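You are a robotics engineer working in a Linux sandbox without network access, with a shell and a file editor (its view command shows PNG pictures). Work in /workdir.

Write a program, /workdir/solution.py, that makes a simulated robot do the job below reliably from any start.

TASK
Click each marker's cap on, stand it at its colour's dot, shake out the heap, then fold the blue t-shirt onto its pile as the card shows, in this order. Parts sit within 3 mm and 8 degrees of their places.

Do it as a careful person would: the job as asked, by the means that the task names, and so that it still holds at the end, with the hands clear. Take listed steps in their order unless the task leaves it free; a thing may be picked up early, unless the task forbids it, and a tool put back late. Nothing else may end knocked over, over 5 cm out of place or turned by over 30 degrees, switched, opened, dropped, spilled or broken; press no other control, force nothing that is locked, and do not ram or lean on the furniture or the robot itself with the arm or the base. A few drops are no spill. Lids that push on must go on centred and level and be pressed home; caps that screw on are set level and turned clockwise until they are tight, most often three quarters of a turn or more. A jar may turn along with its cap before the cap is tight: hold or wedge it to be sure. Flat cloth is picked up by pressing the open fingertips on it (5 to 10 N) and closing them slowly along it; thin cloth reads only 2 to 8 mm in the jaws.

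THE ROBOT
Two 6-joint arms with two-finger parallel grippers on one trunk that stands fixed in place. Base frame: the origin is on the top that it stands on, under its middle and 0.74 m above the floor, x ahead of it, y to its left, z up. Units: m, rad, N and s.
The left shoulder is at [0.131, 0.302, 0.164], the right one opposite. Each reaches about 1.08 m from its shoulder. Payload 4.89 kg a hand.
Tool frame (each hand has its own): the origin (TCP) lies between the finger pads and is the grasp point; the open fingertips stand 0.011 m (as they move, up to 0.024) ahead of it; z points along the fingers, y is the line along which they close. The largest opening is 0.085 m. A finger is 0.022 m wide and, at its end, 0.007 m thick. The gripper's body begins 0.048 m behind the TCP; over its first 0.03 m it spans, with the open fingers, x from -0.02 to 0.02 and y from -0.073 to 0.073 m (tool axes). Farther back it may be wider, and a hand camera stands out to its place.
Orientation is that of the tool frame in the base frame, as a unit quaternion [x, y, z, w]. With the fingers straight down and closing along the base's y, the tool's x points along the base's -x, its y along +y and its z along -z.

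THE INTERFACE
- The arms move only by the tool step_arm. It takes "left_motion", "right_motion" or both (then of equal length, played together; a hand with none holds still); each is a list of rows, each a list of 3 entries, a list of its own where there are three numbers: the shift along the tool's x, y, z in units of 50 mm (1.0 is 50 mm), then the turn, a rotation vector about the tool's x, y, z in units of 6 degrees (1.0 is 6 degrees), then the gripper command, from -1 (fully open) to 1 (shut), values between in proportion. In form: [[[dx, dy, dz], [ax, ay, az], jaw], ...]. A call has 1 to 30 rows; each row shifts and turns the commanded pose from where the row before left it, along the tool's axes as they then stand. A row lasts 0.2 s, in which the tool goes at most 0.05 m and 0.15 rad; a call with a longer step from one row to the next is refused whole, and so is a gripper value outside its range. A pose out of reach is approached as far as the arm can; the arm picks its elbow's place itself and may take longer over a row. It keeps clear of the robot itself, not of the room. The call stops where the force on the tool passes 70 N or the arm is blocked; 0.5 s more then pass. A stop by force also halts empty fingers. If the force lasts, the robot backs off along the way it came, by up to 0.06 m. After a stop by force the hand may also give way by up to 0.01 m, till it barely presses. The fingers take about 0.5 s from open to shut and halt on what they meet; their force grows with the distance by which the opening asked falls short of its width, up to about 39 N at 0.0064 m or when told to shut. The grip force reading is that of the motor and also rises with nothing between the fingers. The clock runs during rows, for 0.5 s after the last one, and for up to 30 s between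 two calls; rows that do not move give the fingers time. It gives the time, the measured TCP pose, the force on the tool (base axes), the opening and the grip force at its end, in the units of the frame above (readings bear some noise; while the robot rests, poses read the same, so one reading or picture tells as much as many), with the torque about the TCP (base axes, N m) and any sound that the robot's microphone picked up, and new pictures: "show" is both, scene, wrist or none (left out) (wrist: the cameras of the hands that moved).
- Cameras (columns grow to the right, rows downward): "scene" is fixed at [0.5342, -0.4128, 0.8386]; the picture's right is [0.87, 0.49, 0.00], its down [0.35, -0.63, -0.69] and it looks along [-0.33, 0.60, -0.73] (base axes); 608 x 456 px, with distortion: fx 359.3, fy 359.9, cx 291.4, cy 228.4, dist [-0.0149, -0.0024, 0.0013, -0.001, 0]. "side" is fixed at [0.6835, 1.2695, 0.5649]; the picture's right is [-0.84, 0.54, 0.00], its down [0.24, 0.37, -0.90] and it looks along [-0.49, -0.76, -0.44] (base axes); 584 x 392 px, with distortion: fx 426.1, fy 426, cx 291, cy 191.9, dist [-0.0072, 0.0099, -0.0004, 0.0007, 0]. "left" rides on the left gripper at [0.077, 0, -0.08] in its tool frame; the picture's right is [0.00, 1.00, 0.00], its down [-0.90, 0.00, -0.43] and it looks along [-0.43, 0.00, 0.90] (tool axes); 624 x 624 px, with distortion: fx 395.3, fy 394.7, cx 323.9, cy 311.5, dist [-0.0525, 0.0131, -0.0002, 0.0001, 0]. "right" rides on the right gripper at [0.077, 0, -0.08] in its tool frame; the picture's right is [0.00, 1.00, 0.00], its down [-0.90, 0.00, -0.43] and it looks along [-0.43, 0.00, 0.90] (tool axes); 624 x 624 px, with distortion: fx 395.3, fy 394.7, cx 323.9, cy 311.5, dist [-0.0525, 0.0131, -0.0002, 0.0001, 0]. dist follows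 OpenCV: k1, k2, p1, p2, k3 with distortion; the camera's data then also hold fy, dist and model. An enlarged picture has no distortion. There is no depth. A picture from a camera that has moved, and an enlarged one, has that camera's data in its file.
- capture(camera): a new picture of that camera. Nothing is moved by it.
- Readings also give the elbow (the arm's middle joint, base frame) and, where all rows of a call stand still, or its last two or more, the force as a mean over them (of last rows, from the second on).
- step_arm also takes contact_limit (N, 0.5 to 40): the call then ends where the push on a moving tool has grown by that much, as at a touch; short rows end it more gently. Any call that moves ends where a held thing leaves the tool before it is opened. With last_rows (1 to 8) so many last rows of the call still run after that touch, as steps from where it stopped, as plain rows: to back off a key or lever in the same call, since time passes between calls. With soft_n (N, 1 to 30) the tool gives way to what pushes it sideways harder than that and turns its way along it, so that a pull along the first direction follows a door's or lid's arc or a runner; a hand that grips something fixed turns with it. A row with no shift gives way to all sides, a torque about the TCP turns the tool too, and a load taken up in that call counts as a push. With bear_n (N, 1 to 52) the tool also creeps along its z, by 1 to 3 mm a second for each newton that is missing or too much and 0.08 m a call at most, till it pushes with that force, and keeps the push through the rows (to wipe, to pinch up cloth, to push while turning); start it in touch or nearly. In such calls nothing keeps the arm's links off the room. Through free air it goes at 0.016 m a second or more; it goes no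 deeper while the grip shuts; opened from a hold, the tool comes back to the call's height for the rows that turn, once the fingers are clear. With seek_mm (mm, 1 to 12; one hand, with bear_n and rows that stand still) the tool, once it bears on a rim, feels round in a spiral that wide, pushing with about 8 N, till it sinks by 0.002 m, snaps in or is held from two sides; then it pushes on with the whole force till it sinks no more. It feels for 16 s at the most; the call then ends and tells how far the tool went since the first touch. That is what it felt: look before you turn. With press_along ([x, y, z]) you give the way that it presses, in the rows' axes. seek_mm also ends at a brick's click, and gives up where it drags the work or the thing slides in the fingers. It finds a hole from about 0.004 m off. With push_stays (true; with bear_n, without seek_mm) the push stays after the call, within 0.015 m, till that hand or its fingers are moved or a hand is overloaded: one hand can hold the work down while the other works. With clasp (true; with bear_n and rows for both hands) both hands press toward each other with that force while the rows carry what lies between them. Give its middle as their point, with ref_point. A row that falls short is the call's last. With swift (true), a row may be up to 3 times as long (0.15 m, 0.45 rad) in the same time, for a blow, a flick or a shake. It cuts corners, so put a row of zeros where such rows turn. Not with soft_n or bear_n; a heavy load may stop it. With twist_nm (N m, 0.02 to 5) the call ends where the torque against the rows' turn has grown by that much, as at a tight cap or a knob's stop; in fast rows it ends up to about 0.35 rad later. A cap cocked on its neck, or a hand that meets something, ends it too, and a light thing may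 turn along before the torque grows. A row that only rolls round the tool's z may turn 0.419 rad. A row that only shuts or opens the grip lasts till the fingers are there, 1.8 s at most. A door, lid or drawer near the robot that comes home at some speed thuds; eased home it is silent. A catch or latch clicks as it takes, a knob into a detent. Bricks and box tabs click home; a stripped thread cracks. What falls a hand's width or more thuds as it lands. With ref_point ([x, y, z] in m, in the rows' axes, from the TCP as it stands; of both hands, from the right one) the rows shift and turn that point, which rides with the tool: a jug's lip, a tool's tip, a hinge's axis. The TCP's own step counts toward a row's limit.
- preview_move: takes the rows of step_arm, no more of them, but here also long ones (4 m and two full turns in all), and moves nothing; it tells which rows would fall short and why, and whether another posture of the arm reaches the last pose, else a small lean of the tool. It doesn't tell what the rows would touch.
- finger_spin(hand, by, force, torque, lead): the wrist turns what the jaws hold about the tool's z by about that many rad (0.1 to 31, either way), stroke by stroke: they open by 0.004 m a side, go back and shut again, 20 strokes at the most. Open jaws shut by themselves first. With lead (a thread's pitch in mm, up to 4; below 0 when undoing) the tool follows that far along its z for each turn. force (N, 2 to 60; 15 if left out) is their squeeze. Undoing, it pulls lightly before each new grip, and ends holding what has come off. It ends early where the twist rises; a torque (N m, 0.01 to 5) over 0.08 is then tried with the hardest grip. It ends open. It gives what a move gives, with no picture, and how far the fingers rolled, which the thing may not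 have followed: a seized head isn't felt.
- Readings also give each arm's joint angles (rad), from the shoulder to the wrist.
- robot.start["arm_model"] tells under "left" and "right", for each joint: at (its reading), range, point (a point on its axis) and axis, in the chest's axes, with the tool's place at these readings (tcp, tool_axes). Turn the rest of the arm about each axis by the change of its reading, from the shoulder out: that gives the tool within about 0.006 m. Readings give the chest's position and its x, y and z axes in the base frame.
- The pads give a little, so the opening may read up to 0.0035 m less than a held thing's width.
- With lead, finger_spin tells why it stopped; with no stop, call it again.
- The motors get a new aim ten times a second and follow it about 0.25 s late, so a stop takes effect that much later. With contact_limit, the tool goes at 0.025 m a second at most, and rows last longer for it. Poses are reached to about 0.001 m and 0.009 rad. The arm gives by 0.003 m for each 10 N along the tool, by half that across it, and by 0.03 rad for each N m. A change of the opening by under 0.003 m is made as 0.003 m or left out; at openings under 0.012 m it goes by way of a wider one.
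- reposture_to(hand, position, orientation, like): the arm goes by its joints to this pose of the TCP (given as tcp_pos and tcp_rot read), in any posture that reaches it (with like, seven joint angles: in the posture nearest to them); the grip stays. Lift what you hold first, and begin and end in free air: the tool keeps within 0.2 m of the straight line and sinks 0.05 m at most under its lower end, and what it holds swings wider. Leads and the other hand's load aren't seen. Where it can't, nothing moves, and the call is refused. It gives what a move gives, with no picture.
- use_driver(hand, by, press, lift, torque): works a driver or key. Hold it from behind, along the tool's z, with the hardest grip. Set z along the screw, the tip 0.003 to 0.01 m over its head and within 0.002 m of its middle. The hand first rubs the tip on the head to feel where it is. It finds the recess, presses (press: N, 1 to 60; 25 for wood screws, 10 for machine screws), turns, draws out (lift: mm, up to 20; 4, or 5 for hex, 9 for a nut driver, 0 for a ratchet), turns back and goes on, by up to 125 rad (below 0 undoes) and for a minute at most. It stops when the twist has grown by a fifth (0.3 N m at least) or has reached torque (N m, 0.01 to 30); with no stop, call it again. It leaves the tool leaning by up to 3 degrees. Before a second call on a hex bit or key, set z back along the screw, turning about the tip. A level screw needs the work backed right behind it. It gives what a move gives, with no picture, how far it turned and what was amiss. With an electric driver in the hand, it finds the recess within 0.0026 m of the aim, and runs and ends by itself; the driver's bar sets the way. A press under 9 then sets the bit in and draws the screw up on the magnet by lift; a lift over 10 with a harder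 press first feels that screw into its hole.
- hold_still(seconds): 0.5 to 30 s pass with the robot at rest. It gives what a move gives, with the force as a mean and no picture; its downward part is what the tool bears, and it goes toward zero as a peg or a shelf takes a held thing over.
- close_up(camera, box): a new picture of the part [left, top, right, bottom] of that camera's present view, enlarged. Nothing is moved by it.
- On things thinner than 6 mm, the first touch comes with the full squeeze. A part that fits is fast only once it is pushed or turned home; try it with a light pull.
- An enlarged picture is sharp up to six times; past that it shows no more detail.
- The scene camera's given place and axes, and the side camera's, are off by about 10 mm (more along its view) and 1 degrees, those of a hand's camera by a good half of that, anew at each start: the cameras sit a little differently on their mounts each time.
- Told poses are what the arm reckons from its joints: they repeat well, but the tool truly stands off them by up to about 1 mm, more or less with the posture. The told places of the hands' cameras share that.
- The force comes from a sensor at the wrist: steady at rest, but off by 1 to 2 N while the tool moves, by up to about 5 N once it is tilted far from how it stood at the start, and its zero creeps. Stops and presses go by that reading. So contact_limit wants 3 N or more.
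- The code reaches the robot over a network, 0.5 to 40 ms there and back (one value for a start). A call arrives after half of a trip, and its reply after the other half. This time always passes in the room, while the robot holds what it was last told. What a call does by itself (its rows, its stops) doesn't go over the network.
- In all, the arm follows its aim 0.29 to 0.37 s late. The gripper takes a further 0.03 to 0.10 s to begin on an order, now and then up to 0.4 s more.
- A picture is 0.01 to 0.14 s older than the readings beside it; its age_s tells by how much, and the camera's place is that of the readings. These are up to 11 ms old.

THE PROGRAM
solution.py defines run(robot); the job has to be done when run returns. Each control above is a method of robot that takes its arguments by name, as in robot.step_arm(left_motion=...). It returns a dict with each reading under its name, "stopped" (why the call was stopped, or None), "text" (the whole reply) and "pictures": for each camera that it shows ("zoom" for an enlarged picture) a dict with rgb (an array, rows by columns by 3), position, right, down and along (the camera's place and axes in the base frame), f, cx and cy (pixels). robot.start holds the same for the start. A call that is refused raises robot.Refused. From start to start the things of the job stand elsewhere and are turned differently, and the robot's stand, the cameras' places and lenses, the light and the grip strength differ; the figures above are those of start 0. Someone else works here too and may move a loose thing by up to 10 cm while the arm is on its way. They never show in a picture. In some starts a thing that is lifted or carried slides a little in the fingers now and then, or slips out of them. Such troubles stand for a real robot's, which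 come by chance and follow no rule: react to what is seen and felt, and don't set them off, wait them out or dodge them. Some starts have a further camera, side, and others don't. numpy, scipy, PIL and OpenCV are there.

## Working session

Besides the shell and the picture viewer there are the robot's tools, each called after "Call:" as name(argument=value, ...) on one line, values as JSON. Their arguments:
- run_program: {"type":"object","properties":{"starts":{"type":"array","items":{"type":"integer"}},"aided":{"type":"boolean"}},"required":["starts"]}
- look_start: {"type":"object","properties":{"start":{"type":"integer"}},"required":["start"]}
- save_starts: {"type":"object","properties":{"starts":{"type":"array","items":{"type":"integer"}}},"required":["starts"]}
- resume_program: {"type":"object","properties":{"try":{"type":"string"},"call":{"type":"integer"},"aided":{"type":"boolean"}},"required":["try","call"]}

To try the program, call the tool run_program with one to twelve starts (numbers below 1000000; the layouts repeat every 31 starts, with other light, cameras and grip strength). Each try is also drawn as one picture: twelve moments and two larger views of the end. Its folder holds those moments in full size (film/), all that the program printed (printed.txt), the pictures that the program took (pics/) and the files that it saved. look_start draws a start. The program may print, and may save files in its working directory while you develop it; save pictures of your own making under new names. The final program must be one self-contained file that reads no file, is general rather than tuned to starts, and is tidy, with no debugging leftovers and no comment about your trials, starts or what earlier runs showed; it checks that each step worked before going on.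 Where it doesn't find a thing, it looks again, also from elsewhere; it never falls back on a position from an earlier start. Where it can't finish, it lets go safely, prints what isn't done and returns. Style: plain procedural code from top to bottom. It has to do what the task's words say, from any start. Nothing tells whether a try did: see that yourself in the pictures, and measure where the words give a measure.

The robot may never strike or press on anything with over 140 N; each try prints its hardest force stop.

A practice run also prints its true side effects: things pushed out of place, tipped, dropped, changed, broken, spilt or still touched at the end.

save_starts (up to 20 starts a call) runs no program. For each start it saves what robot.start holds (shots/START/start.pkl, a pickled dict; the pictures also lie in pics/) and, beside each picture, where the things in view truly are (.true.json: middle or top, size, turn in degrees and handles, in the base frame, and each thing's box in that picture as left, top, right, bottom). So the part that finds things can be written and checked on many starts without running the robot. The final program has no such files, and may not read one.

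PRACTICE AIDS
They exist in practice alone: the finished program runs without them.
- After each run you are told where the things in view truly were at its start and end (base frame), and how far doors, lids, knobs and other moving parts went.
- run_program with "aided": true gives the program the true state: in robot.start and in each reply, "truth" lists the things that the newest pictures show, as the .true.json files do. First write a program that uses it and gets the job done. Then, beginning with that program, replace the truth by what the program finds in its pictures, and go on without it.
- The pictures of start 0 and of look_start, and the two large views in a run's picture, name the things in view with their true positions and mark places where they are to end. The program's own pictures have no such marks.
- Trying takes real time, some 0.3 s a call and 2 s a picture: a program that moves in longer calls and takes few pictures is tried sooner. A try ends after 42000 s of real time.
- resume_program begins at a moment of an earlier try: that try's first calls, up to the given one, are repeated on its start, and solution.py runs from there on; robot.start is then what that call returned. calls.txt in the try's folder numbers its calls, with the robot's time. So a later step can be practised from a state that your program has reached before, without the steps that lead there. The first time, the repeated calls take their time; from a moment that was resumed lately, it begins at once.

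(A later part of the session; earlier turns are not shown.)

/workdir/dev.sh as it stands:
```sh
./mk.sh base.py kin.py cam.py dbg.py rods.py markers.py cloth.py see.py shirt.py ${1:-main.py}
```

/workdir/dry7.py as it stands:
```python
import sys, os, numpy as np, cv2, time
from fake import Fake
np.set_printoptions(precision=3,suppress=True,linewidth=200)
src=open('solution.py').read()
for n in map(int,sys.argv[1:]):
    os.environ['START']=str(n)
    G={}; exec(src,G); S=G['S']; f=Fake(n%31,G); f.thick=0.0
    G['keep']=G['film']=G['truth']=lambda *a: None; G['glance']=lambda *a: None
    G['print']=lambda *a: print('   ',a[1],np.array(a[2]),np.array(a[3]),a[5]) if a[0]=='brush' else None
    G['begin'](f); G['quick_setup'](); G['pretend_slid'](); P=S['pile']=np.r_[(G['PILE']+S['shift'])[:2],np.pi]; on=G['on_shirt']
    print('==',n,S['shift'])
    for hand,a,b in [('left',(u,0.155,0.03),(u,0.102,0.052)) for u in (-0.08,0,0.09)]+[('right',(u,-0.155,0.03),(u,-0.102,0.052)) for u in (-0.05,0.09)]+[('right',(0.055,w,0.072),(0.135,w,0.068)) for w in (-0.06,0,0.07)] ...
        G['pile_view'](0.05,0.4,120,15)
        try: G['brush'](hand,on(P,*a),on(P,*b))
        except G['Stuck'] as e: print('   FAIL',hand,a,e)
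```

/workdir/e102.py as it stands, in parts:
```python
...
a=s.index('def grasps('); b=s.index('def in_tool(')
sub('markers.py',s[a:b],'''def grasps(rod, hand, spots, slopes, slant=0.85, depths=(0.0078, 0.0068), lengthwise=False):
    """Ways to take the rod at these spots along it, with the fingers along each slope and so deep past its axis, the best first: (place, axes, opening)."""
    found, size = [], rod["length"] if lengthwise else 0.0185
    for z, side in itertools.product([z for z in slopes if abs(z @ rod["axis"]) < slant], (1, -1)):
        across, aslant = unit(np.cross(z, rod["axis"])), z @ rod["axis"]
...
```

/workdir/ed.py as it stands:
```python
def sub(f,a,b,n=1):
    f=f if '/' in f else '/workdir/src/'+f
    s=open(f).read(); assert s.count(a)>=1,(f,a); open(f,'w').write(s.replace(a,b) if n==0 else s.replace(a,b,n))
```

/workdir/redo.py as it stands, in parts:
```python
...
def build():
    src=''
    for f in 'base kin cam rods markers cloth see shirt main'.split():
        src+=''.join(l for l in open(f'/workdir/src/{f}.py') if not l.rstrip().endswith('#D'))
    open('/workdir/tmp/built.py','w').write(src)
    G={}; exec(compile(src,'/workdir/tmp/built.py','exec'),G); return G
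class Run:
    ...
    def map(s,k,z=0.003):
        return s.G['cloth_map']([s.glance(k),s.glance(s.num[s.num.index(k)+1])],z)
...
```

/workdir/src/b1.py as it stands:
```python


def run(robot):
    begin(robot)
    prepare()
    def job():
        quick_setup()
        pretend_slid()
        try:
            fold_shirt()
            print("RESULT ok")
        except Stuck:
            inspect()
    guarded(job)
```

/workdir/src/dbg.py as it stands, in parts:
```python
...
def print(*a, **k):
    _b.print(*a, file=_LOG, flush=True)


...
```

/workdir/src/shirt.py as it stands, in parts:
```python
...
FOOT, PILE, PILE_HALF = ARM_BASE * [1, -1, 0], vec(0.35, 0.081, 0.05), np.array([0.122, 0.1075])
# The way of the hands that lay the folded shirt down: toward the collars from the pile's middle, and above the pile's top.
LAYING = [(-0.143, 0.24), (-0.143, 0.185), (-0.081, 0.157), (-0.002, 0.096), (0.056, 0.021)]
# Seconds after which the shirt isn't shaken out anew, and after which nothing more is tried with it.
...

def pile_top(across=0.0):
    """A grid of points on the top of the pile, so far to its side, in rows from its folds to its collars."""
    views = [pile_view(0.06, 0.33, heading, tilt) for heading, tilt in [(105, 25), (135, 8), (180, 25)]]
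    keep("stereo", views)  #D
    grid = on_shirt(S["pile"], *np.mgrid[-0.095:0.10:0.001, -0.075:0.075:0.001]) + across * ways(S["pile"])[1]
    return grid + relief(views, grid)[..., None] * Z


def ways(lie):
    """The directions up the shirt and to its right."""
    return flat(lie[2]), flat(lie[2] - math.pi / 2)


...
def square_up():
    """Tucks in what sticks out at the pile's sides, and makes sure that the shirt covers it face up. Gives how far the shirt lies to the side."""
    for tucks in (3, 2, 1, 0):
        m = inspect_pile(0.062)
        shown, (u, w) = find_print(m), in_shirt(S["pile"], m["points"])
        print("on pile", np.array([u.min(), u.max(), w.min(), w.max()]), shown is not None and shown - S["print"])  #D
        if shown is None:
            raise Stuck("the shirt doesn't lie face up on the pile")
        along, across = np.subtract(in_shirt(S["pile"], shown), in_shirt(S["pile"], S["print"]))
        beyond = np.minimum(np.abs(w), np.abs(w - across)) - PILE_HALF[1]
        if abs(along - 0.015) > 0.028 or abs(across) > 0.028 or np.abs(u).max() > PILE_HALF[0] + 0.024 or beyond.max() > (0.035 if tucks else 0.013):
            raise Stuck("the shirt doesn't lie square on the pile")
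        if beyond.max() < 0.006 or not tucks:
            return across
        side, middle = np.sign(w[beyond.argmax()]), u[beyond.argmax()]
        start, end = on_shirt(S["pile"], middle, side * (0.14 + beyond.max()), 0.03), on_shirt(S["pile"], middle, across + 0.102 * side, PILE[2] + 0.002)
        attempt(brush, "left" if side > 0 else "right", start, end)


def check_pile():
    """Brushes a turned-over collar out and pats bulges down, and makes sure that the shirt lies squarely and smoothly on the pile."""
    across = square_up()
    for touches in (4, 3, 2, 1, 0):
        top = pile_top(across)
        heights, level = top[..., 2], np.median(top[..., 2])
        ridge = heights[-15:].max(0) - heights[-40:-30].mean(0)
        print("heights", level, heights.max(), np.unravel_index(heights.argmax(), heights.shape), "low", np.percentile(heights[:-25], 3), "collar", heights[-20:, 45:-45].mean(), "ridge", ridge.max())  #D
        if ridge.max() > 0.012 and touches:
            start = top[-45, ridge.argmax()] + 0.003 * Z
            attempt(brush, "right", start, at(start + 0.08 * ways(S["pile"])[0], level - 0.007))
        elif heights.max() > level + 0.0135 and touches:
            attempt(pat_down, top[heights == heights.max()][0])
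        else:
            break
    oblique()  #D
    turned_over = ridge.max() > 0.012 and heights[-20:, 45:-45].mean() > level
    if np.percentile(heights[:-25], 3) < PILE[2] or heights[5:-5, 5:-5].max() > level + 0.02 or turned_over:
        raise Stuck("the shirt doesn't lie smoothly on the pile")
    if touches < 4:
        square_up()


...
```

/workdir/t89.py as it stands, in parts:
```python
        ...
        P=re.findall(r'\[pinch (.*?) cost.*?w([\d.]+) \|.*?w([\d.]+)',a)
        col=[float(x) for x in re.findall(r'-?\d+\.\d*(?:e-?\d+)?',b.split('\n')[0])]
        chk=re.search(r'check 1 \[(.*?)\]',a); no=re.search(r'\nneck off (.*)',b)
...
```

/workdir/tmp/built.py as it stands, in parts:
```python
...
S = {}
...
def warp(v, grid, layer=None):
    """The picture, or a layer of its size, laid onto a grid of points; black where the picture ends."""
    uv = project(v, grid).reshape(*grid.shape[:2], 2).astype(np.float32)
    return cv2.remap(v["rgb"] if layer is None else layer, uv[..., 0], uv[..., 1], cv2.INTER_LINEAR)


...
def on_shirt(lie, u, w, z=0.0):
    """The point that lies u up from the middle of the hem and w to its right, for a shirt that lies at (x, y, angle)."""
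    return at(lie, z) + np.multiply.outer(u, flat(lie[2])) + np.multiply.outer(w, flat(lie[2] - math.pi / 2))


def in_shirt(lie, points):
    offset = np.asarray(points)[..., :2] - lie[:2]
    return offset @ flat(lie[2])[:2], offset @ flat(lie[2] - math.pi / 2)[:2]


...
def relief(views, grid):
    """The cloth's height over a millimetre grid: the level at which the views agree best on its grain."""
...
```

```bash
cd /workdir && cat src/cloth.py; cat t123.py; ls runs/095_start433
```

```text
FILM = set()  #D
LAYER = 0.0008
LEANS = np.array([(heading, tilt) for heading in range(0, 360, 20) for tilt in (-30, -15, 0, 15, 30, 45, 58)], float)


def fingers_at(point, R, width=0.0):
    """The tool's place at which the lowest edge of the fingertips is at the point."""
    return np.array(point, float) - R[..., 2] * tip_ahead(width) + R[..., 0] * 0.011 * np.clip(R[..., 2:, 0] / 0.25, -1, 1)


def tip_of(hand):
    p, R = pose(hand)
    return p - fingers_at(np.zeros(3), R, opening(hand))


def lean_of(hand):
    R = pose(hand)[1]
    return np.array([math.atan2(-R[0, 1], R[1, 1]) / DEG + 180, math.asin(R[2, 0]) / DEG])


def options(hand, point, leans, sway):
    """The poses with these leans that bring the fingertips to the point and leave the arm room."""
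    R = sway @ Rot.from_euler("ZY", leans * [1, -1], degrees=True).as_matrix() @ tool()
    p = fingers_at(point, R)
    roll, margin, spheres = arm(hand, p, R)
    table = {"p": p, "R": R, "roll": roll, "spheres": spheres, "free": gaps(margin, spheres), "lean": leans}
    return {key: column[table["free"] > 0.003] for key, column in table.items()}


def cramp(gap):
    return (np.maximum(0.03 - gap, 0) / 0.012) ** 4


def plan(given, closing=None, slant=0.0, spacing=0.09):
    """Legs of tool poses that take each hand's fingertips along its track, with room for both arms. A track's points are (x, y, z)
    or (x, y, z, degrees by which the hand has turned). The hands go on from where they are; or, given the ways in which their fingers
    should close at the second point, they begin at the first."""
    tracks = {h: np.array([np.r_[point, 0][:4] for point in [tip_of(h)] * (closing is None) + list(t)]) for h, t in given.items()}
    lengths = np.max([np.linalg.norm(np.diff(t, axis=0) * [1, 1, 1, 0.002], axis=1) for t in tracks.values()], axis=0)
    marks = np.r_[0, np.cumsum(np.maximum(np.ceil(lengths / spacing), 1))].astype(int)
    points = {h: np.transpose([np.interp(np.arange(marks[-1] + 1), marks, column) for column in t.T]) for h, t in tracks.items()}
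    stages, total = [], 0
    for k in range(marks[-1] + 1):
        stage, cost = {}, {}
        for hand in HANDS:
            if hand not in tracks or (k == 0 and closing is None):
                p, R = pose(hand)
                roll, _, spheres = arm(hand, p[None], R[None])
                stage[hand] = {"p": p[None], "R": R[None], "roll": roll, "spheres": spheres, "free": np.ones(1), "lean": lean_of(hand)[None], "turned": 0}
            else:
                first = lean_of(hand)[0] if closing is None else math.atan2(closing[hand][1], closing[hand][0]) / DEG + 90
                sway = spin(np.cross(Z, closing[hand]), slant) if closing and k <= marks[1] else np.eye(3)
                stage[hand] = options(hand, points[hand][k, :3], LEANS + [first + points[hand][k, 3], 0], sway) | {"turned": points[hand][k, 3]}
            if not len(stage[hand]["p"]):
                raise Stuck("an arm can't reach the shirt")
            cost[hand] = cramp(stage[hand]["free"]) + 0.3 * (stage[hand]["lean"][:, 1] / 30) ** 2
            if hand in tracks and k > 0:
                cost[hand] = cost[hand] + 8 * np.sin((stage[hand]["lean"][:, 0] - first - points[hand][k, 3]) * DEG) ** 2
            if k == marks[1] and hand in (closing or ()):
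                cost[hand] = cost[hand] + 2 * (stage[hand]["lean"][:, 1] / 30) ** 2 + 20 * np.cross(stage[hand]["R"][:, :, 1], closing[hand])[:, 2] ** 2
        gap = np.array([apart(spheres, stage["right"]["spheres"]) for spheres in stage["left"]["spheres"]])
        here = cost["left"][:, None] + cost["right"] + cramp(gap) + 1e6 * (gap < 0.003) * (k > 0 or closing is not None)
        for hand in HANDS * (k > 0):
            now, before = stage[hand], stages[-1][hand]
            change = np.abs((now["lean"] - before["lean"][:, None] - [now["turned"] - before["turned"], 0] + 180) % 360 - 180) / [20, 15]
            jump = (change.max(-1) > 1.6) | (np.abs(now["roll"] - before["roll"][:, None]) > 2)
            ways = total[:, None, :] + (2 * (change ** 2).sum(-1) + 1e6 * jump)[:, :, None]
            now["from"], total = ways.argmin(0).T, ways.min(0).T
        total = total + here
        stages.append(stage)
    i, j = np.unravel_index(total.argmin(), total.shape)
    poses = []
    for stage in stages[::-1]:
        poses.insert(0, {h: (stage[h]["p"][n], stage[h]["R"][n]) for h, n in zip(HANDS, (i, j))})
        if "from" in stage["left"]:
            j = stage["right"]["from"][i, j]
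            i = stage["left"]["from"][j, i]
    between = [arm(h, *stacked([q for a, b in zip(poses, poses[1:]) for q in line(a[h], b[h], 3)]))[2] for h in HANDS]
    if spacing > 0.04 and (total.min() >= 1e6 or apart(*between).min() < 0.003):
        return plan(given, closing, slant, 0.03)
    if total.min() >= 1e6:
        raise Stuck("the arms have no room for a move with the shirt")
    S["plan cost"] = total.min()  #D
    return [[{h: stop[h] for h in tracks} for stop in poses[a:b]] for a, b in zip(np.r_[0, marks[:-1] + 1], marks + 1)][closing is None:]


def follow(legs, step=0.048, **kw):
    """Plays planned legs with the shirt in hand."""
    reply = go(*sum(legs, []), step=step, **kw)
    if any(opening(h) < LAYER for h in legs[0][0]):
        raise Stuck("the shirt slipped out of the fingers")
    return reply


def stroked(track, stroke):
    """The track with two more points: to stroke the edge flat once it is let go, and to rise from it."""
    end = np.r_[track[-1], 0][:4]
    return list(track) + [end + np.r_[stroke, 0], end + np.r_[stroke + 0.07 * Z, 0]]


def lay(legs, step, width=0.028):
    """Carries the shirt along all but the last two legs, opens the fingers and goes on along those."""
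    *carry, stroke, rise = legs
    follow(carry, step)
    film("over", FILM)  #D
    FILM and truth("over")  #D
    opened = {h: (0.7 * p + 0.3 * stroke[-1][h][0], R, width) for h, (p, R) in carry[-1][-1].items()}
    go(opened | {"rows": 3}, stroke[-1] | {"step": 0.012}, *rise)


def press(poses, width, push):
    """Lowers the open fingertips to these poses and presses them on the cloth."""
    go(*({h: (p + 0.011 / R[2, 2] * R[:, 2] + above * Z, R, width) for h, (p, R) in poses.items()} | {"step": step} for above, step in [(0.016, 0.035), (0, 0.009)]))
    unloaded, short = {h: force(h) for h in poses}, list(poses)
    for _ in range(3):
        go({h: pose(h) for h in short} | {"rows": 3}, bear_n=push)
        print("press", *[f"{h[0]} {(unloaded[h] - force(h)) @ pose(h)[1][:, 2]:.1f} {tip_of(h)[2]:.4f}" for h in short])  #D
        short = [h for h in short if (unloaded[h] - force(h)) @ pose(h)[1][:, 2] < 0.55 * push]
        if not short:
            break


def slide(moves):
    """Presses on the cloth and draws it along the table; each hand has its spot, its shift and the way along which its fingers stand."""
    tracks = {h: [spot + 0.07 * Z, spot, spot + shift, spot + shift + 0.05 * Z] for h, (spot, shift, _) in moves.items()}
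    hover, down, _, rise = plan(tracks, {h: way for h, (_, _, way) in moves.items()})
    approach({h: (p, R, 0.02) for h, (p, R) in hover[0].items()})
    press(down[-1], 0.02, 7)
    go({h: (pose(h)[0] + shift, pose(h)[1]) for h, (_, shift, _) in moves.items()}, step=0.006, bear_n=7)
    say("slide " + " ".join(f"{h[0]}{lean_of(h).round()} {moves[h][1][:2]}" for h in moves))  #D
    go({h: (pose(h)[0] + 0.015 * Z, pose(h)[1]) for h in moves}, *rise)


def gather(poses, width):
    """Presses the fingertips on the cloth and closes them along it."""
    press(poses, width, 10)
    go(*({h: (*pose(h), gap) for h in poses} for gap in np.r_[np.linspace(width, 0.015, 4)[1:], 0, 0]), bear_n=10)


def sweep_up(poses, width, closing):
    """Pins a thick edge with the inner fingers while the outer ones skim along and sweep it up; for that the hands lean more as they close."""
    def closed_to(gap, above=0.0):
        lean, stop = min(0.0098 / (gap + 0.007), 0.27), {}
        for hand, (p, R) in poses.items():
            out = closing[hand]
            tips = p - fingers_at(np.zeros(3), R) - (width - gap) / 2 * out + (above + (gap / 2 + 0.007) * lean) * Z
            R = spin(np.cross(Z, out), lean + R[2, 1] * np.sign(R[:, 1] @ out)) @ R
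            stop[hand] = fingers_at(tips, R, gap), R, gap * (gap > 0.01)
        return stop

    go(closed_to(width, 0.025), closed_to(width) | {"step": 0.009})
    say("on")  #D
    film("on", FILM & set(closing))  #D
    go(*map(closed_to, np.r_[np.linspace(width, 0.015, 8)[1:], 0.007, 0.007]), bear_n=10)
    film("took", FILM & set(closing))  #D


def pinch(tracks, closing, width=0.028, slant=0.0, layers=2):
    """Pinches so many layers at the cloth's edge, at the first point of each hand's track, and farther in if it gets too few.
    The fingers close along the given ways out of the cloth. Gives the legs that are planned from there on."""
    hover, down, *legs = plan({h: [t[0] + 0.07 * Z] + t for h, t in tracks.items()}, closing, slant)
    approach({h: (p, R, width) for h, (p, R) in hover[0].items()})
    for farther in (0, 0.004, 0.009):
        poses = {h: (down[-1][h][0] - farther * out, down[-1][h][1]) for h, out in closing.items()}
        if farther:
            release(0.02, closing)
        if layers > 2:
            sweep_up(poses, width, closing)
        else:
            gather(poses, width + farther)
        say("pinch " + " ".join(f"{h[0]}{lean_of(h).round()}" for h in tracks) + f" cost {S['plan cost']:.0f}")  #D
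        closing = {h: out for h, out in closing.items() if opening(h) < (0.65 * layers + 0.4) * LAYER}
        if not closing:
            return legs
    raise Stuck("the fingers didn't get hold of the shirt")


def release(width, hands):
    go({h: (*pose(h), width) for h in hands} | {"rows": 3}, {h: (pose(h)[0] + 0.05 * (tip_of(h)[2] < 0.12) * Z, pose(h)[1]) for h in hands} | {"step": 0.026})


def shake(hands, size, n):
    now = {h: pose(h) for h in hands}
    follow([[{h: (p - Z * down, R) for h, (p, R) in now.items()} for down in [size, 0] * n + [0, 0]]], step=0.14, swift=True)
from redo import *
import pickle
G=build(); globals().update({k:v for k,v in G.items() if k[0]!='_'}); rows=[]
off={**{k:(0,0.1) for k in [4,8,9,10,11,19,22,23,26,27]},**{k:(0.05,0.05) for k in [2,3,12,24]},**{k:(0,-0.1) for k in [13,14,21,25]},29:(0,-0.05)}
for name in sys.argv[1:]:
    st=int(name.split('start')[1]); sh=np.r_[off.get(st%31,(0,0)),0]
    fs=sorted(glob.glob(f'runs/{name}/v*.pkl')); i=[k for k,f in enumerate(fs) if 'dragged' in f][0]
    load=lambda f:pickle.load(open(f,'rb'))['views']
    strip=load([f for f in fs[:i] if 'strip' in f][-1]); piles=[load(f) for f in fs[i:] if 'pile' in f]
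    W=380; ims=[]
    g=on_shirt((0.33+sh[0],0.55+sh[1],np.pi/2),*np.meshgrid(np.linspace(0.32,-0.32,W),np.linspace(-0.2,0.2,238),indexing='ij'),0.005); ims.append(warp(strip[0],g))
    g=on_shirt((0.35+sh[0],0.05+sh[1],np.pi/2),*np.meshgrid(np.linspace(0.17,-0.17,W),np.linspace(-0.17,0.17,W),indexing='ij'),0.065); ims.append(warp(piles[0][0],g))
    g=on_shirt((0.35+sh[0],0.081+sh[1],np.pi),*np.meshgrid(np.linspace(0.17,-0.17,W),np.linspace(-0.17,0.17,W),indexing='ij'),0.065); ims.append(warp(piles[1][0],g))
    im=np.hstack(ims)[:,:,::-1].copy(); im=cv2.convertScaleAbs(im,alpha=1.3); cv2.putText(im,name,(3,14),0,0.5,(0,255,255),1); rows.append(im)
cv2.imwrite('tmp/a.png',np.vstack([np.hstack(rows[i:i+2]) for i in range(0,len(rows),2)]))
calls.txt
film
film.png
log.txt
oblique.png
pics
printed.txt
sheet.png
solution.py
v01_bare.pkl
v02_heap.pkl
v03_hang.pkl
v04_tail.pkl
v05_diag.pkl
v06_flat.pkl
v07_flatter.pkl
v08_one.pkl
v09_strip.pkl
v10_bare.pkl
v11_dragged.pkl
v12_pile.pkl
v13_pile.pkl
v14_stereo.pkl
```

```bash
cd /workdir && cat > t126.py <<'EOF'
from redo import *
import pickle
G=build(); globals().update({k:v for k,v in G.items() if k[0]!='_'}); rows=[]
off={**{k:(0,0.1) for k in [4,8,9,10,11,19,22,23,26,27]},**{k:(0.05,0.05) for k in [2,3,12,24]},**{k:(0,-0.1) for k in [13,14,21,25]},29:(0,-0.05)}
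ims=[]
for name in sys.argv[1:]:
    st=int(name.split('start')[1]); sh=np.r_[off.get(st%31,(0,0)),0]
    fs=sorted(glob.glob(f'runs/{name}/v*.pkl')); i=[k for k,f in enumerate(fs) if 'dragged' in f][0]
    load=lambda f:pickle.load(open(f,'rb'))['views']
    piles=[load(f) for f in fs[i:] if 'pile' in f]
    W=380
    for k,p in enumerate(piles[1:]):
        g=on_shirt((0.35+sh[0],0.081+sh[1],np.pi),*np.meshgrid(np.linspace(0.17,-0.17,W),np.linspace(-0.17,0.17,W),indexing='ij'),0.065)
        im=cv2.convertScaleAbs(warp(p[0],g)[:,:,::-1].copy(),alpha=1.3); cv2.putText(im,f'{st} #{k}',(3,14),0,0.5,(0,255,255),1); ims.append(im)
while len(ims)%5: ims.append(ims[0]*0)
cv2.imwrite('tmp/a.png',np.vstack([np.hstack(ims[i:i+5]) for i in range(0,len(ims),5)]))
EOF
python t126.py 095_start{428,429,430,431,432,433,446,447,450}
```

```text
(no output)
```

View /workdir/tmp/a.png

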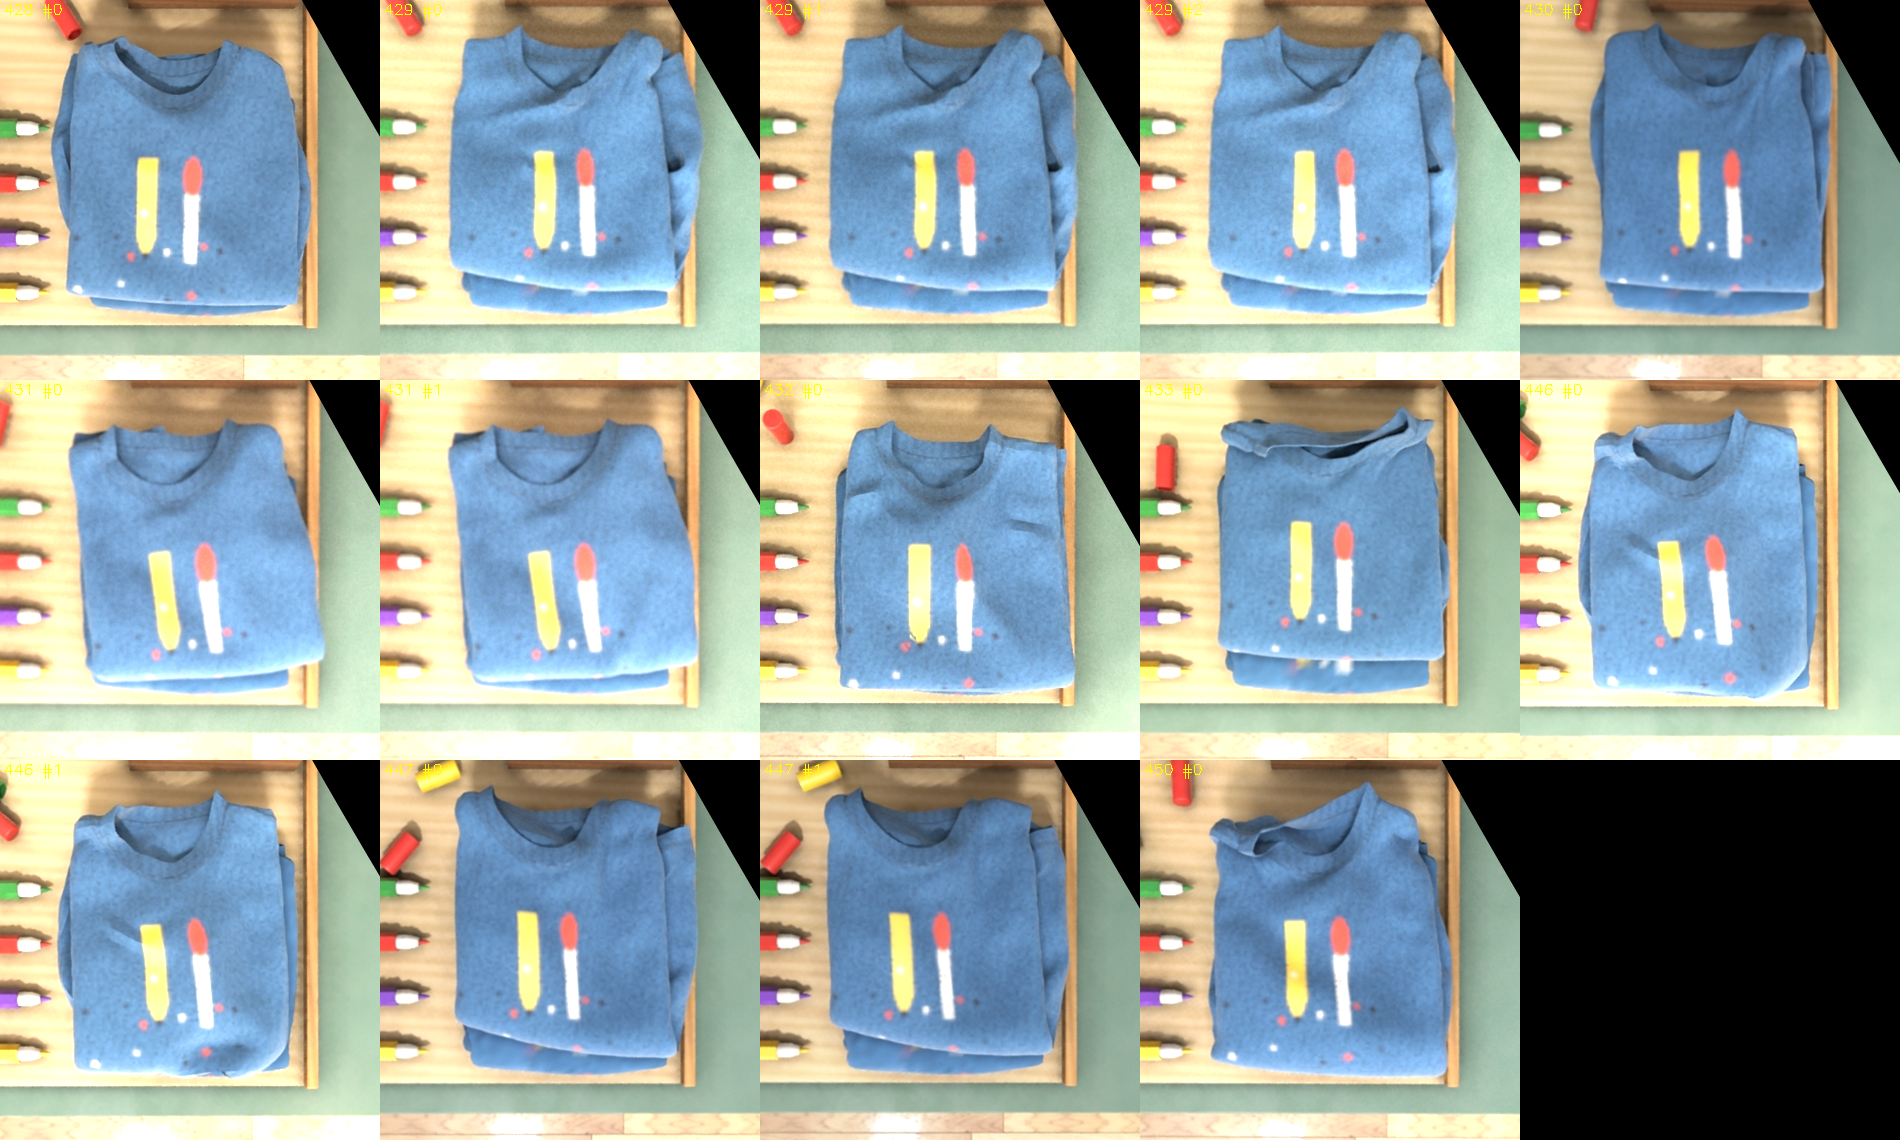

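```bash
cd /workdir && for r in 086 087 088 089 090 091 092 093; do for d in runs/${r}_start*; do [ -f $d/log.txt ] && echo "$(basename $d) $(grep -E '^V' $d/log.txt | head -1 | cut -c1-60) $(grep -E '^neck off' $d/log.txt | head -1| cut -c1-26) $(grep -E '^on pile' $d/log.txt | head -1)"; done; done | grep "on pile"; W=320 N=4 timeout 200 python t105.py 094 2>&1 | tail -40
```

```text
092_start281  neck off [0.007 0.013] 93. on pile [-0.121  0.123 -0.107  0.109] [-0.005  0.001]
093_start262  neck off [-0.     0.002] 9 on pile [-0.109  0.131 -0.111  0.099] [-0.028 -0.008]
093_start270  neck off [0.003 0.014] 93. on pile [-0.115  0.123 -0.106  0.111] [-0.015 -0.004]
093_start281  neck off [ 0.002 -0.001] 9 on pile [-0.113  0.133 -0.103  0.108] [-0.018  0.005]
093_start288  neck off [0.001 0.003] 93. on pile [-0.116  0.126 -0.109  0.102] [-0.017 -0.007]
093_start292  neck off [0.011 0.001] 93. on pile [-0.109  0.139 -0.109  0.098] [-0.024 -0.004]
093_start294  neck off [-0.013  0.   ] 9 on pile [-0.124  0.11  -0.101  0.104] [-0.002  0.007]
093_start302  neck off [0.003 0.   ] 93. on pile [-0.115  0.129 -0.111  0.123] [-0.013  0.002]
093_start308  neck off [-0.004  0.015] 9 on pile [-0.109  0.123 -0.118  0.096] [-0.024 -0.021]
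093_start405  neck off [-0.001 -0.004] 9 on pile [-0.115  0.135 -0.117  0.109] [-0.019 -0.002]
093_start407  neck off [0.005 0.001] 91. on pile [-0.111  0.133 -0.109  0.099] [-0.024 -0.009]
093_start424  neck off [0.003 0.005] 92. on pile [-0.117  0.13  -0.104  0.122] [-0.019  0.   ]
094_start434 416 [-0.117  0.129 -0.106  0.101] [ 0.009 -0.001]
094_start436 448 [-0.114  0.127 -0.106  0.099] [ 0.019 -0.002]
094_start437 461 [-0.118  0.123 -0.105  0.105] [0.014 0.001]
094_start438 489 [-0.115  0.129 -0.113  0.095] [ 0.013 -0.015]
094_start438 735 [-0.121  0.113 -0.123  0.115] [ 0.003 -0.015]
094_start439 534 [-0.121  0.123 -0.105  0.099] [ 0.009 -0.   ]
094_start440 395 [-0.117  0.131 -0.115  0.096] [ 0.016 -0.006]
094_start441 390 [-0.114  0.134 -0.111  0.092] [ 0.021 -0.01 ]
094_start442 438 [-0.112  0.119 -0.104  0.105] [0.015 0.012]
094_start443 640 [-0.116  0.133 -0.11   0.099] [ 0.008 -0.004]
094_start444 472 [-0.116  0.122 -0.104  0.124] [0.008 0.001]
094_start444 748 [-0.11   0.122 -0.112  0.102] [0.023 0.003]
094_start445 406 [-0.111  0.134 -0.098  0.097] [0.024 0.006]
```

```bash
cd /workdir && for r in $(ls runs | grep -oE '^0[6-9][0-9]' | sort -u); do n=$(ls -d runs/${r}_start* | wc -l); d=$(ls -d runs/${r}_start* | head -1); [ -f $d/log.txt ] && echo "$r n=$n $(grep -oE 't=[0-9.]+ wall=[0-9]+' $d/log.txt | sed -n '1p;$p' | tr '\n' ' ')"; done; cat src/see.py | sed -n 100,155p
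```

```text
060 n=1 t=237.7 wall=359 t=281.5 wall=1063 
061 n=1 t=236.5 wall=55 t=270.2 wall=283 
062 n=1 t=186.7 wall=40 t=279.7 wall=1031 
063 n=1 t=188.5 wall=51 t=271.7 wall=720 
064 n=1 t=240.8 wall=319 t=309.6 wall=836 
065 n=1 t=239.8 wall=42 t=283.5 wall=469 
066 n=8 t=34.1 wall=33 t=186.1 wall=1717 
067 n=1 t=275.6 wall=1455 t=346.8 wall=1857 
068 n=12 t=41.1 wall=40 t=349.1 wall=3237 
069 n=12 t=36.0 wall=34 t=353.0 wall=3092 
070 n=12 t=36.1 wall=36 t=378.0 wall=2759 
071 n=12 t=43.0 wall=77 t=432.5 wall=458 
072 n=8 t=42.3 wall=54 t=486.6 wall=643 
073 n=12 t=41.3 wall=68 t=677.0 wall=3743 
074 n=12 t=34.0 wall=38 t=376.9 wall=3763 
075 n=2 t=39.6 wall=35 t=45.3 wall=39 
076 n=1 t=41.0 wall=33 t=61.4 wall=73 
077 n=12 t=40.1 wall=67 t=879.9 wall=3610 
078 n=12 t=34.9 wall=45 t=972.5 wall=3711 
079 n=12 t=50.8 wall=90 t=857.0 wall=3261 
080 n=12 t=29.1 wall=28 t=351.4 wall=3138 
081 n=12 t=34.1 wall=27 t=729.0 wall=5230 
082 n=12 t=34.4 wall=31 t=459.5 wall=3363 
083 n=12 t=43.1 wall=65 t=1163.0 wall=4945 
085 n=1 
086 n=1 
087 n=4 t=42.1 wall=42 t=477.5 wall=479 
088 n=3 t=42.2 wall=37 t=527.3 wall=489 
090 n=1 t=566.9 wall=1251 t=609.6 wall=1355 
091 n=1 t=566.9 wall=4 t=609.5 wall=109 
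092 n=1 t=566.8 wall=4 t=808.2 wall=982 
093 n=12 t=40.0 wall=58 t=805.4 wall=3257 
095 n=12 t=28.1 wall=26 t=362.2 wall=3402 

def side_piece(side):
    """The outline from the hem to the shoulder, in which the armpit counts threefold."""
    edge, out = outline([side])
    counts = (np.abs(edge[:, 1]) > 0.1) * (edge[:, 0] > 0.02) * (1 + 2 * (np.linalg.norm(np.abs(edge) - HALF_SHIRT[2], axis=1) < 0.045))
    return np.repeat(edge, counts, axis=0), np.repeat(out, counts, axis=0)


def top_piece(side):
    """The outline from this side's cuff over the collar to the other shoulder."""
    edge, out = outline([1, -1])
    top = (edge[:, 0] > 0.305) & (edge[:, 1] * side > -0.15)
    return edge[top], out[top]


def find_side(m, side, angles):
    """How clearly this side of the shirt shows in the outline (above 0 if it does), and the lie that it tells."""
    fits = [(*match(m, *piece(side), angles), needed) for piece, needed in [(side_piece, 0.73 - 0.05 * side), (top_piece, 0.845)]]
    return max((((agreement(misses, 0.013) - needed) / (1 - needed), lie) for lie, misses, needed in fits), key=lambda fit: fit[0])


def find_print(m):
    """The middle of the yellow, red and white print on the shirt's front; None if it doesn't show."""
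    (a, b), inner = chroma(m["rgb"]), m["body"] & (m["outside"] < -0.008)
    coloured = inner & (b - a < np.median((b - a)[m["body"]]) - 0.7)
    return CORNER + CELL * np.argwhere(coloured | inner & ~is_blue(m["rgb"])).mean(0) if coloured.sum() * CELL ** 2 > 0.0003 else None


def relief(views, grid):
    """The cloth's height over a millimetre grid: the level at which the views agree best on its grain."""
    grains, levels, scores = [], np.arange(0.03, 0.125, 0.001), []
    for v in views:
        light = np.log(v["rgb"].sum(-1, dtype=np.float32) + 20)
        grain = cv2.GaussianBlur(light, (0, 0), 0.8) - cv2.GaussianBlur(light, (0, 0), 3)
        grains.append(grain / np.sqrt(cv2.GaussianBlur(grain ** 2, (0, 0), 4) + 1e-6) * (1 - v["hidden"]))
    for z in levels:
        laid = np.array([warp(v, grid + z * Z, grain) for v, grain in zip(views, grains)])
        scores.append(cv2.GaussianBlur(laid.sum(0) ** 2 - (laid ** 2).sum(0), (0, 0), 5))
    heights = ndimage.median_filter(levels[ndimage.gaussian_filter1d(scores, 1, axis=0).argmax(0)], 11)
    patches = ndimage.label(ndimage.morphological_gradient(heights, 3) < 0.0045)[0]
    stray = (patches == 0) | (np.bincount(patches.ravel())[patches] < 900)
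    return heights[tuple(ndimage.distance_transform_edt(stray, return_indices=True)[1])]


def find_collar(m, lie):
    """The lie near this one at which the shirt's neck follows the outline, and how well it does."""
    edge, out = outline([1, -1])
    neck = np.abs(edge[:, 1]) < 0.085
    edge, neck = edge[neck & (edge[:, 0] > 0.4)], on_shirt(lie, 0.476, 0)
    best = (np.inf,)
    for angle in lie[2] + np.arange(-14, 15, 2) * DEG:
        origins = on_shirt((*neck[:2], angle), *np.meshgrid(np.arange(-0.06, 0.061, 0.003) - 0.476, np.arange(-0.04, 0.041, 0.003))).reshape(-1, 1, 3)
        misses = read(m, "outside", (origins + on_shirt((0, 0, angle), *edge.T)).reshape(-1, 3)).reshape(len(origins), -1)
        scores = np.minimum(np.abs(misses), 0.01).mean(1) + 0.002 * (angle - lie[2]) ** 2
        best = min(best, (scores.min(), np.r_[origins[scores.argmin(), 0, :2], angle]), key=lambda b: b[0])
    return best[1], best[0]
```

```bash
cd /workdir && cp src/shirt.py src/shirt_v15.py && cat > t127.py <<'EOF'
from redo import *
import pickle,re
G=build(); globals().update({k:v for k,v in G.items() if k[0]!='_'}); ims=[]
off={**{k:(0,0.1) for k in [4,8,9,10,11,19,22,23,26,27]},**{k:(0.05,0.05) for k in [2,3,12,24]},**{k:(0,-0.1) for k in [13,14,21,25]},29:(0,-0.05)}
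for name in sys.argv[1:]:
    st=int(name.split('start')[1]); sh=np.r_[off.get(st%31,(0,0)),0]
    fs=sorted(glob.glob(f'runs/{name}/v*stereo.pkl'))
    if not fs: continue
    views=pickle.load(open(fs[0],'rb'))['views']
    line=[l for l in open(f'runs/{name}/log.txt') if l.startswith('on pile')][0]
    dx,dy=map(float,re.findall(r'-?\d+\.\d*',line)[-2:]); along,across=-dx,dy
    pile=(0.35+sh[0],0.081+sh[1],np.pi)
    u,w=np.mgrid[-0.095:0.10:0.001, -0.075:0.075:0.001]
    grid=on_shirt(pile,u+along-0.013,w+across)
    heights=relief(views,grid); level=np.median(heights)
    ridge = heights[-15:].max(0) - heights[-40:-30].mean(0)
    print(name,f'along {along:.3f} level {level:.3f} max {heights.max()-level:.3f} low {np.percentile(heights[:-25],3):.3f} ridge {ridge.max():.4f} at {ridge.argmax()} collar {heights[-20:,45:-45].mean()-level:.4f}')
    im=cv2.applyColorMap(np.clip((heights[::-1]-0.05)/0.05*255,0,255).astype(np.uint8),cv2.COLORMAP_TURBO); im=cv2.resize(im,None,fx=1.8,fy=1.8); cv2.putText(im,str(st),(3,14),0,0.5,(255,255,255),1); ims.append(im)
while len(ims)%7: ims.append(ims[0]*0)
cv2.imwrite('tmp/a.png',np.vstack([np.hstack(ims[i:i+7]) for i in range(0,len(ims),7)]))
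EOF
python t127.py 095_start{428,429,430,431,432,433,446,447,450} 093_start{262,270,281,288,292,294,302,308,405,407,424}
```

```text
095_start428 along 0.029 level 0.074 max 0.023 low 0.070 ridge 0.0203 at 28 collar -0.0124
095_start429 along 0.031 level 0.073 max 0.013 low 0.064 ridge 0.0050 at 7 collar -0.0105
095_start430 along 0.034 level 0.075 max 0.009 low 0.071 ridge 0.0100 at 135 collar -0.0106
095_start431 along 0.018 level 0.079 max 0.009 low 0.070 ridge 0.0011 at 0 collar -0.0114
095_start432 along 0.021 level 0.077 max 0.013 low 0.066 ridge 0.0148 at 115 collar -0.0211
095_start433 along 0.035 level 0.078 max 0.016 low 0.072 ridge 0.0170 at 25 collar 0.0070
095_start446 along 0.027 level 0.078 max 0.020 low 0.060 ridge 0.0070 at 141 collar -0.0238
095_start447 along 0.033 level 0.077 max 0.011 low 0.064 ridge 0.0070 at 59 collar -0.0120
095_start450 along 0.026 level 0.078 max 0.013 low 0.069 ridge 0.0080 at 0 collar -0.0151
093_start262 along 0.028 level 0.076 max 0.015 low 0.069 ridge 0.0046 at 148 collar -0.0154
093_start270 along 0.015 level 0.075 max 0.015 low 0.071 ridge 0.0130 at 15 collar -0.0097
093_start281 along 0.018 level 0.074 max 0.014 low 0.067 ridge 0.0014 at 138 collar -0.0115
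093_start288 along 0.017 level 0.072 max 0.012 low 0.064 ridge 0.0108 at 0 collar -0.0120
093_start292 along 0.024 level 0.076 max 0.014 low 0.071 ridge 0.0060 at 148 collar -0.0064
093_start294 along 0.002 level 0.077 max 0.011 low 0.071 ridge 0.0089 at 22 collar -0.0083
093_start302 along 0.013 level 0.072 max 0.010 low 0.065 ridge 0.0050 at 36 collar -0.0116
093_start308 along 0.024 level 0.074 max 0.010 low 0.069 ridge 0.0070 at 9 collar -0.0075
093_start405 along 0.019 level 0.074 max 0.008 low 0.065 ridge -0.0010 at 0 collar -0.0121
093_start407 along 0.024 level 0.076 max 0.009 low 0.071 ridge 0.0082 at 147 collar -0.0122
093_start424 along 0.019 level 0.075 max 0.010 low 0.067 ridge 0.0060 at 117 collar -0.0098
```

View /workdir/tmp/a.png

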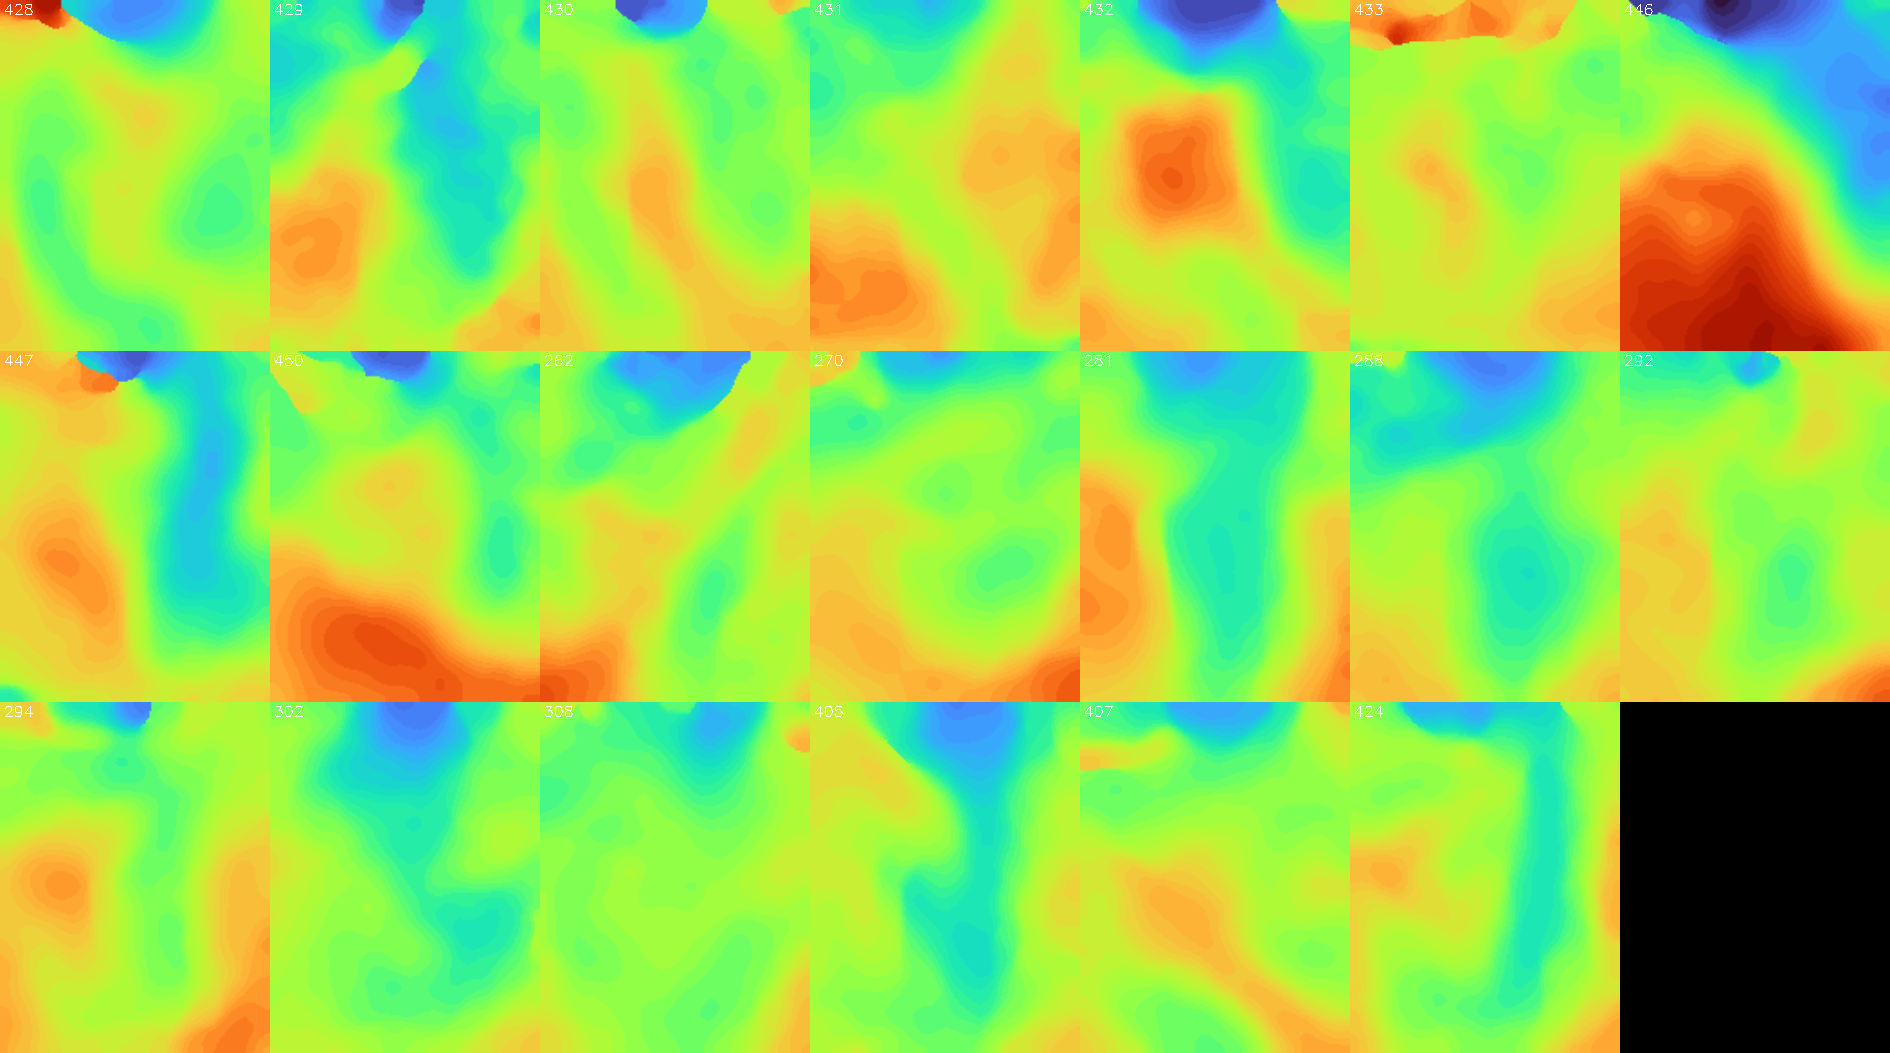

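```bash
cd /workdir && cat > e128.py <<'EOF'
from ed import sub
sub('shirt.py','''def pile_top(across=0.0):
    """A grid of points on the top of the pile, so far to its side, in rows from its folds to its collars."""''','''def pile_top(offset=(0, 0)):
    """A grid of points on the top of the pile, so far off its middle, in rows from its folds to its collars."""''')
sub('shirt.py','''    grid = on_shirt(S["pile"], *np.mgrid[-0.095:0.10:0.001, -0.075:0.075:0.001]) + across * ways(S["pile"])[1]
''','''    grid = on_shirt(S["pile"], *np.mgrid[-0.095:0.10:0.001, -0.075:0.075:0.001] + np.reshape(offset, (2, 1, 1)))
''')
sub('shirt.py','''Gives how far the shirt lies to the side."""''','''Gives how far the shirt lies off the middle."""''')
sub('shirt.py','''        along, across = np.subtract(in_shirt(S["pile"], shown), in_shirt(S["pile"], S["print"]))
''','''        along, across = np.subtract(in_shirt(S["pile"], shown), in_shirt(S["pile"], S["print"])) - [0.014, 0]
''')
sub('shirt.py','''        if abs(along - 0.015) > 0.028 or abs(across) > 0.028 or np.abs(u).max() > PILE_HALF[0] + 0.024 or''','''        if max(abs(along), abs(across)) > 0.028 or np.abs(u).max() > PILE_HALF[0] + 0.025 or''')
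sub('shirt.py','''            return across
''','''            return along, across
''')
sub('shirt.py','''        start, end = on_shirt(S["pile"], middle, side * (0.14 + beyond.max()), 0.03), on_shirt(S["pile"], middle, across + 0.102 * side, PILE[2] + 0.002)
''','''        start = on_shirt(S["pile"], middle, side * (0.14 + beyond.max()), 0.03)
        end = on_shirt(S["pile"], middle, side * (0.091 + 0.003 * tucks + max(side * across, 0)), PILE[2] + 0.002)
''')
sub('shirt.py','''    across = square_up()
''','''    offset = square_up()
''')
sub('shirt.py','''        top = pile_top(across)
''','''        top = pile_top(offset)
''')
sub('shirt.py','''heights[-15:].max(0) - heights[-40:-30].mean(0)''','''heights[-15:].max(0) - np.maximum(heights[-40:-30].mean(0), level - 0.002)''')
sub('shirt.py','''LAYING = [(-0.143, 0.24), (-0.143, 0.185), (-0.081, 0.157), (-0.002, 0.096), (0.056, 0.021)]''','''LAYING = [(-0.147, 0.24), (-0.147, 0.185), (-0.085, 0.157), (-0.006, 0.096), (0.052, 0.021)]''')
EOF
python e128.py && ./dev.sh b1.py && (timeout 250 python dry2.py 4 0 2>&1 | tail -8 & timeout 250 python dry7.py 0 4 2 13 29 2>&1 | tail -12; wait); cat src/main.py
```

```text
    right [ 0.055 -0.06 ] [ 0.135 -0.06 ] [270.   0.]
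    right [0.055 0.   ] [0.135 0.   ] [270. -15.]
    right [0.055 0.07 ] [0.135 0.07 ] [270.   0.]
== 29 [ 0.   -0.05  0.  ]
    left [-0.08   0.155] [-0.08   0.102] [360.  -0.]
    left [0.    0.155] [0.    0.102] [0. 0.]
    left [0.09  0.155] [0.09  0.102] [0. 0.]
    right [-0.05  -0.155] [-0.05  -0.102] [180.  -0.]
    right [ 0.09  -0.155] [ 0.09  -0.102] [180.   0.]
    right [ 0.055 -0.06 ] [ 0.135 -0.06 ] [270.   0.]
    right [0.055 0.   ] [0.135 0.   ] [270. -15.]
    right [0.055 0.07 ] [0.135 0.07 ] [270.   0.]
!! heap pinch l[284.  -0.] cost 1
!! tail pinch r[236. -15.] cost 3
!! diag pinch r[78.  0.] l[223.  -0.] cost 27
!! flat pinch r[124.  30.] l[319.  45.] cost 44
!! one pinch r[284. -15.] l[249.  15.] cost 9
!! bare pinch r[148.  30.] l[238.  15.] cost 12
!! pile pinch l[182.   0.] r[  2. -14.] cost 3
!! time 325.6


def put_block_back():
    """Slides the marker block to where it stood at first, and looks whether the markers still stand in it."""
    approach({"left": ASIDE, "right": (*rest(), OPEN)})
    find_block()
    slide_block(np.zeros(3))
    for colour in COLOURS:
        if (colour, "standing") in S["rods"] and not stands(colour):
            del S["rods"][colour, "standing"]


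def let_go():
    attempt(put_shirt_down)
    attempt(release, 0.04, HANDS)
    attempt(approach, {"left": ASIDE, "right": (*PARK["right"], OPEN)})


def run(robot):
    begin(robot)
    prepare()  #D
    folded = False
    if attempt(set_up_cameras) or attempt(set_up_cameras):
        attempt(place_markers)
        folded = not loose_markers() and attempt(fold_shirt)
        attempt(put_block_back)
        if folded and loose_markers():
            attempt(place_markers)
            attempt(put_block_back)
    for colour in loose_markers():
        print(f"Not done: the {colour} marker doesn't stand capped at its dot.")
    if not folded:
        print("Not done: the blue t-shirt isn't folded onto its pile.")
    let_go()
    print("RESULT", loose_markers(), folded, S["last"]["time"])  #D
```

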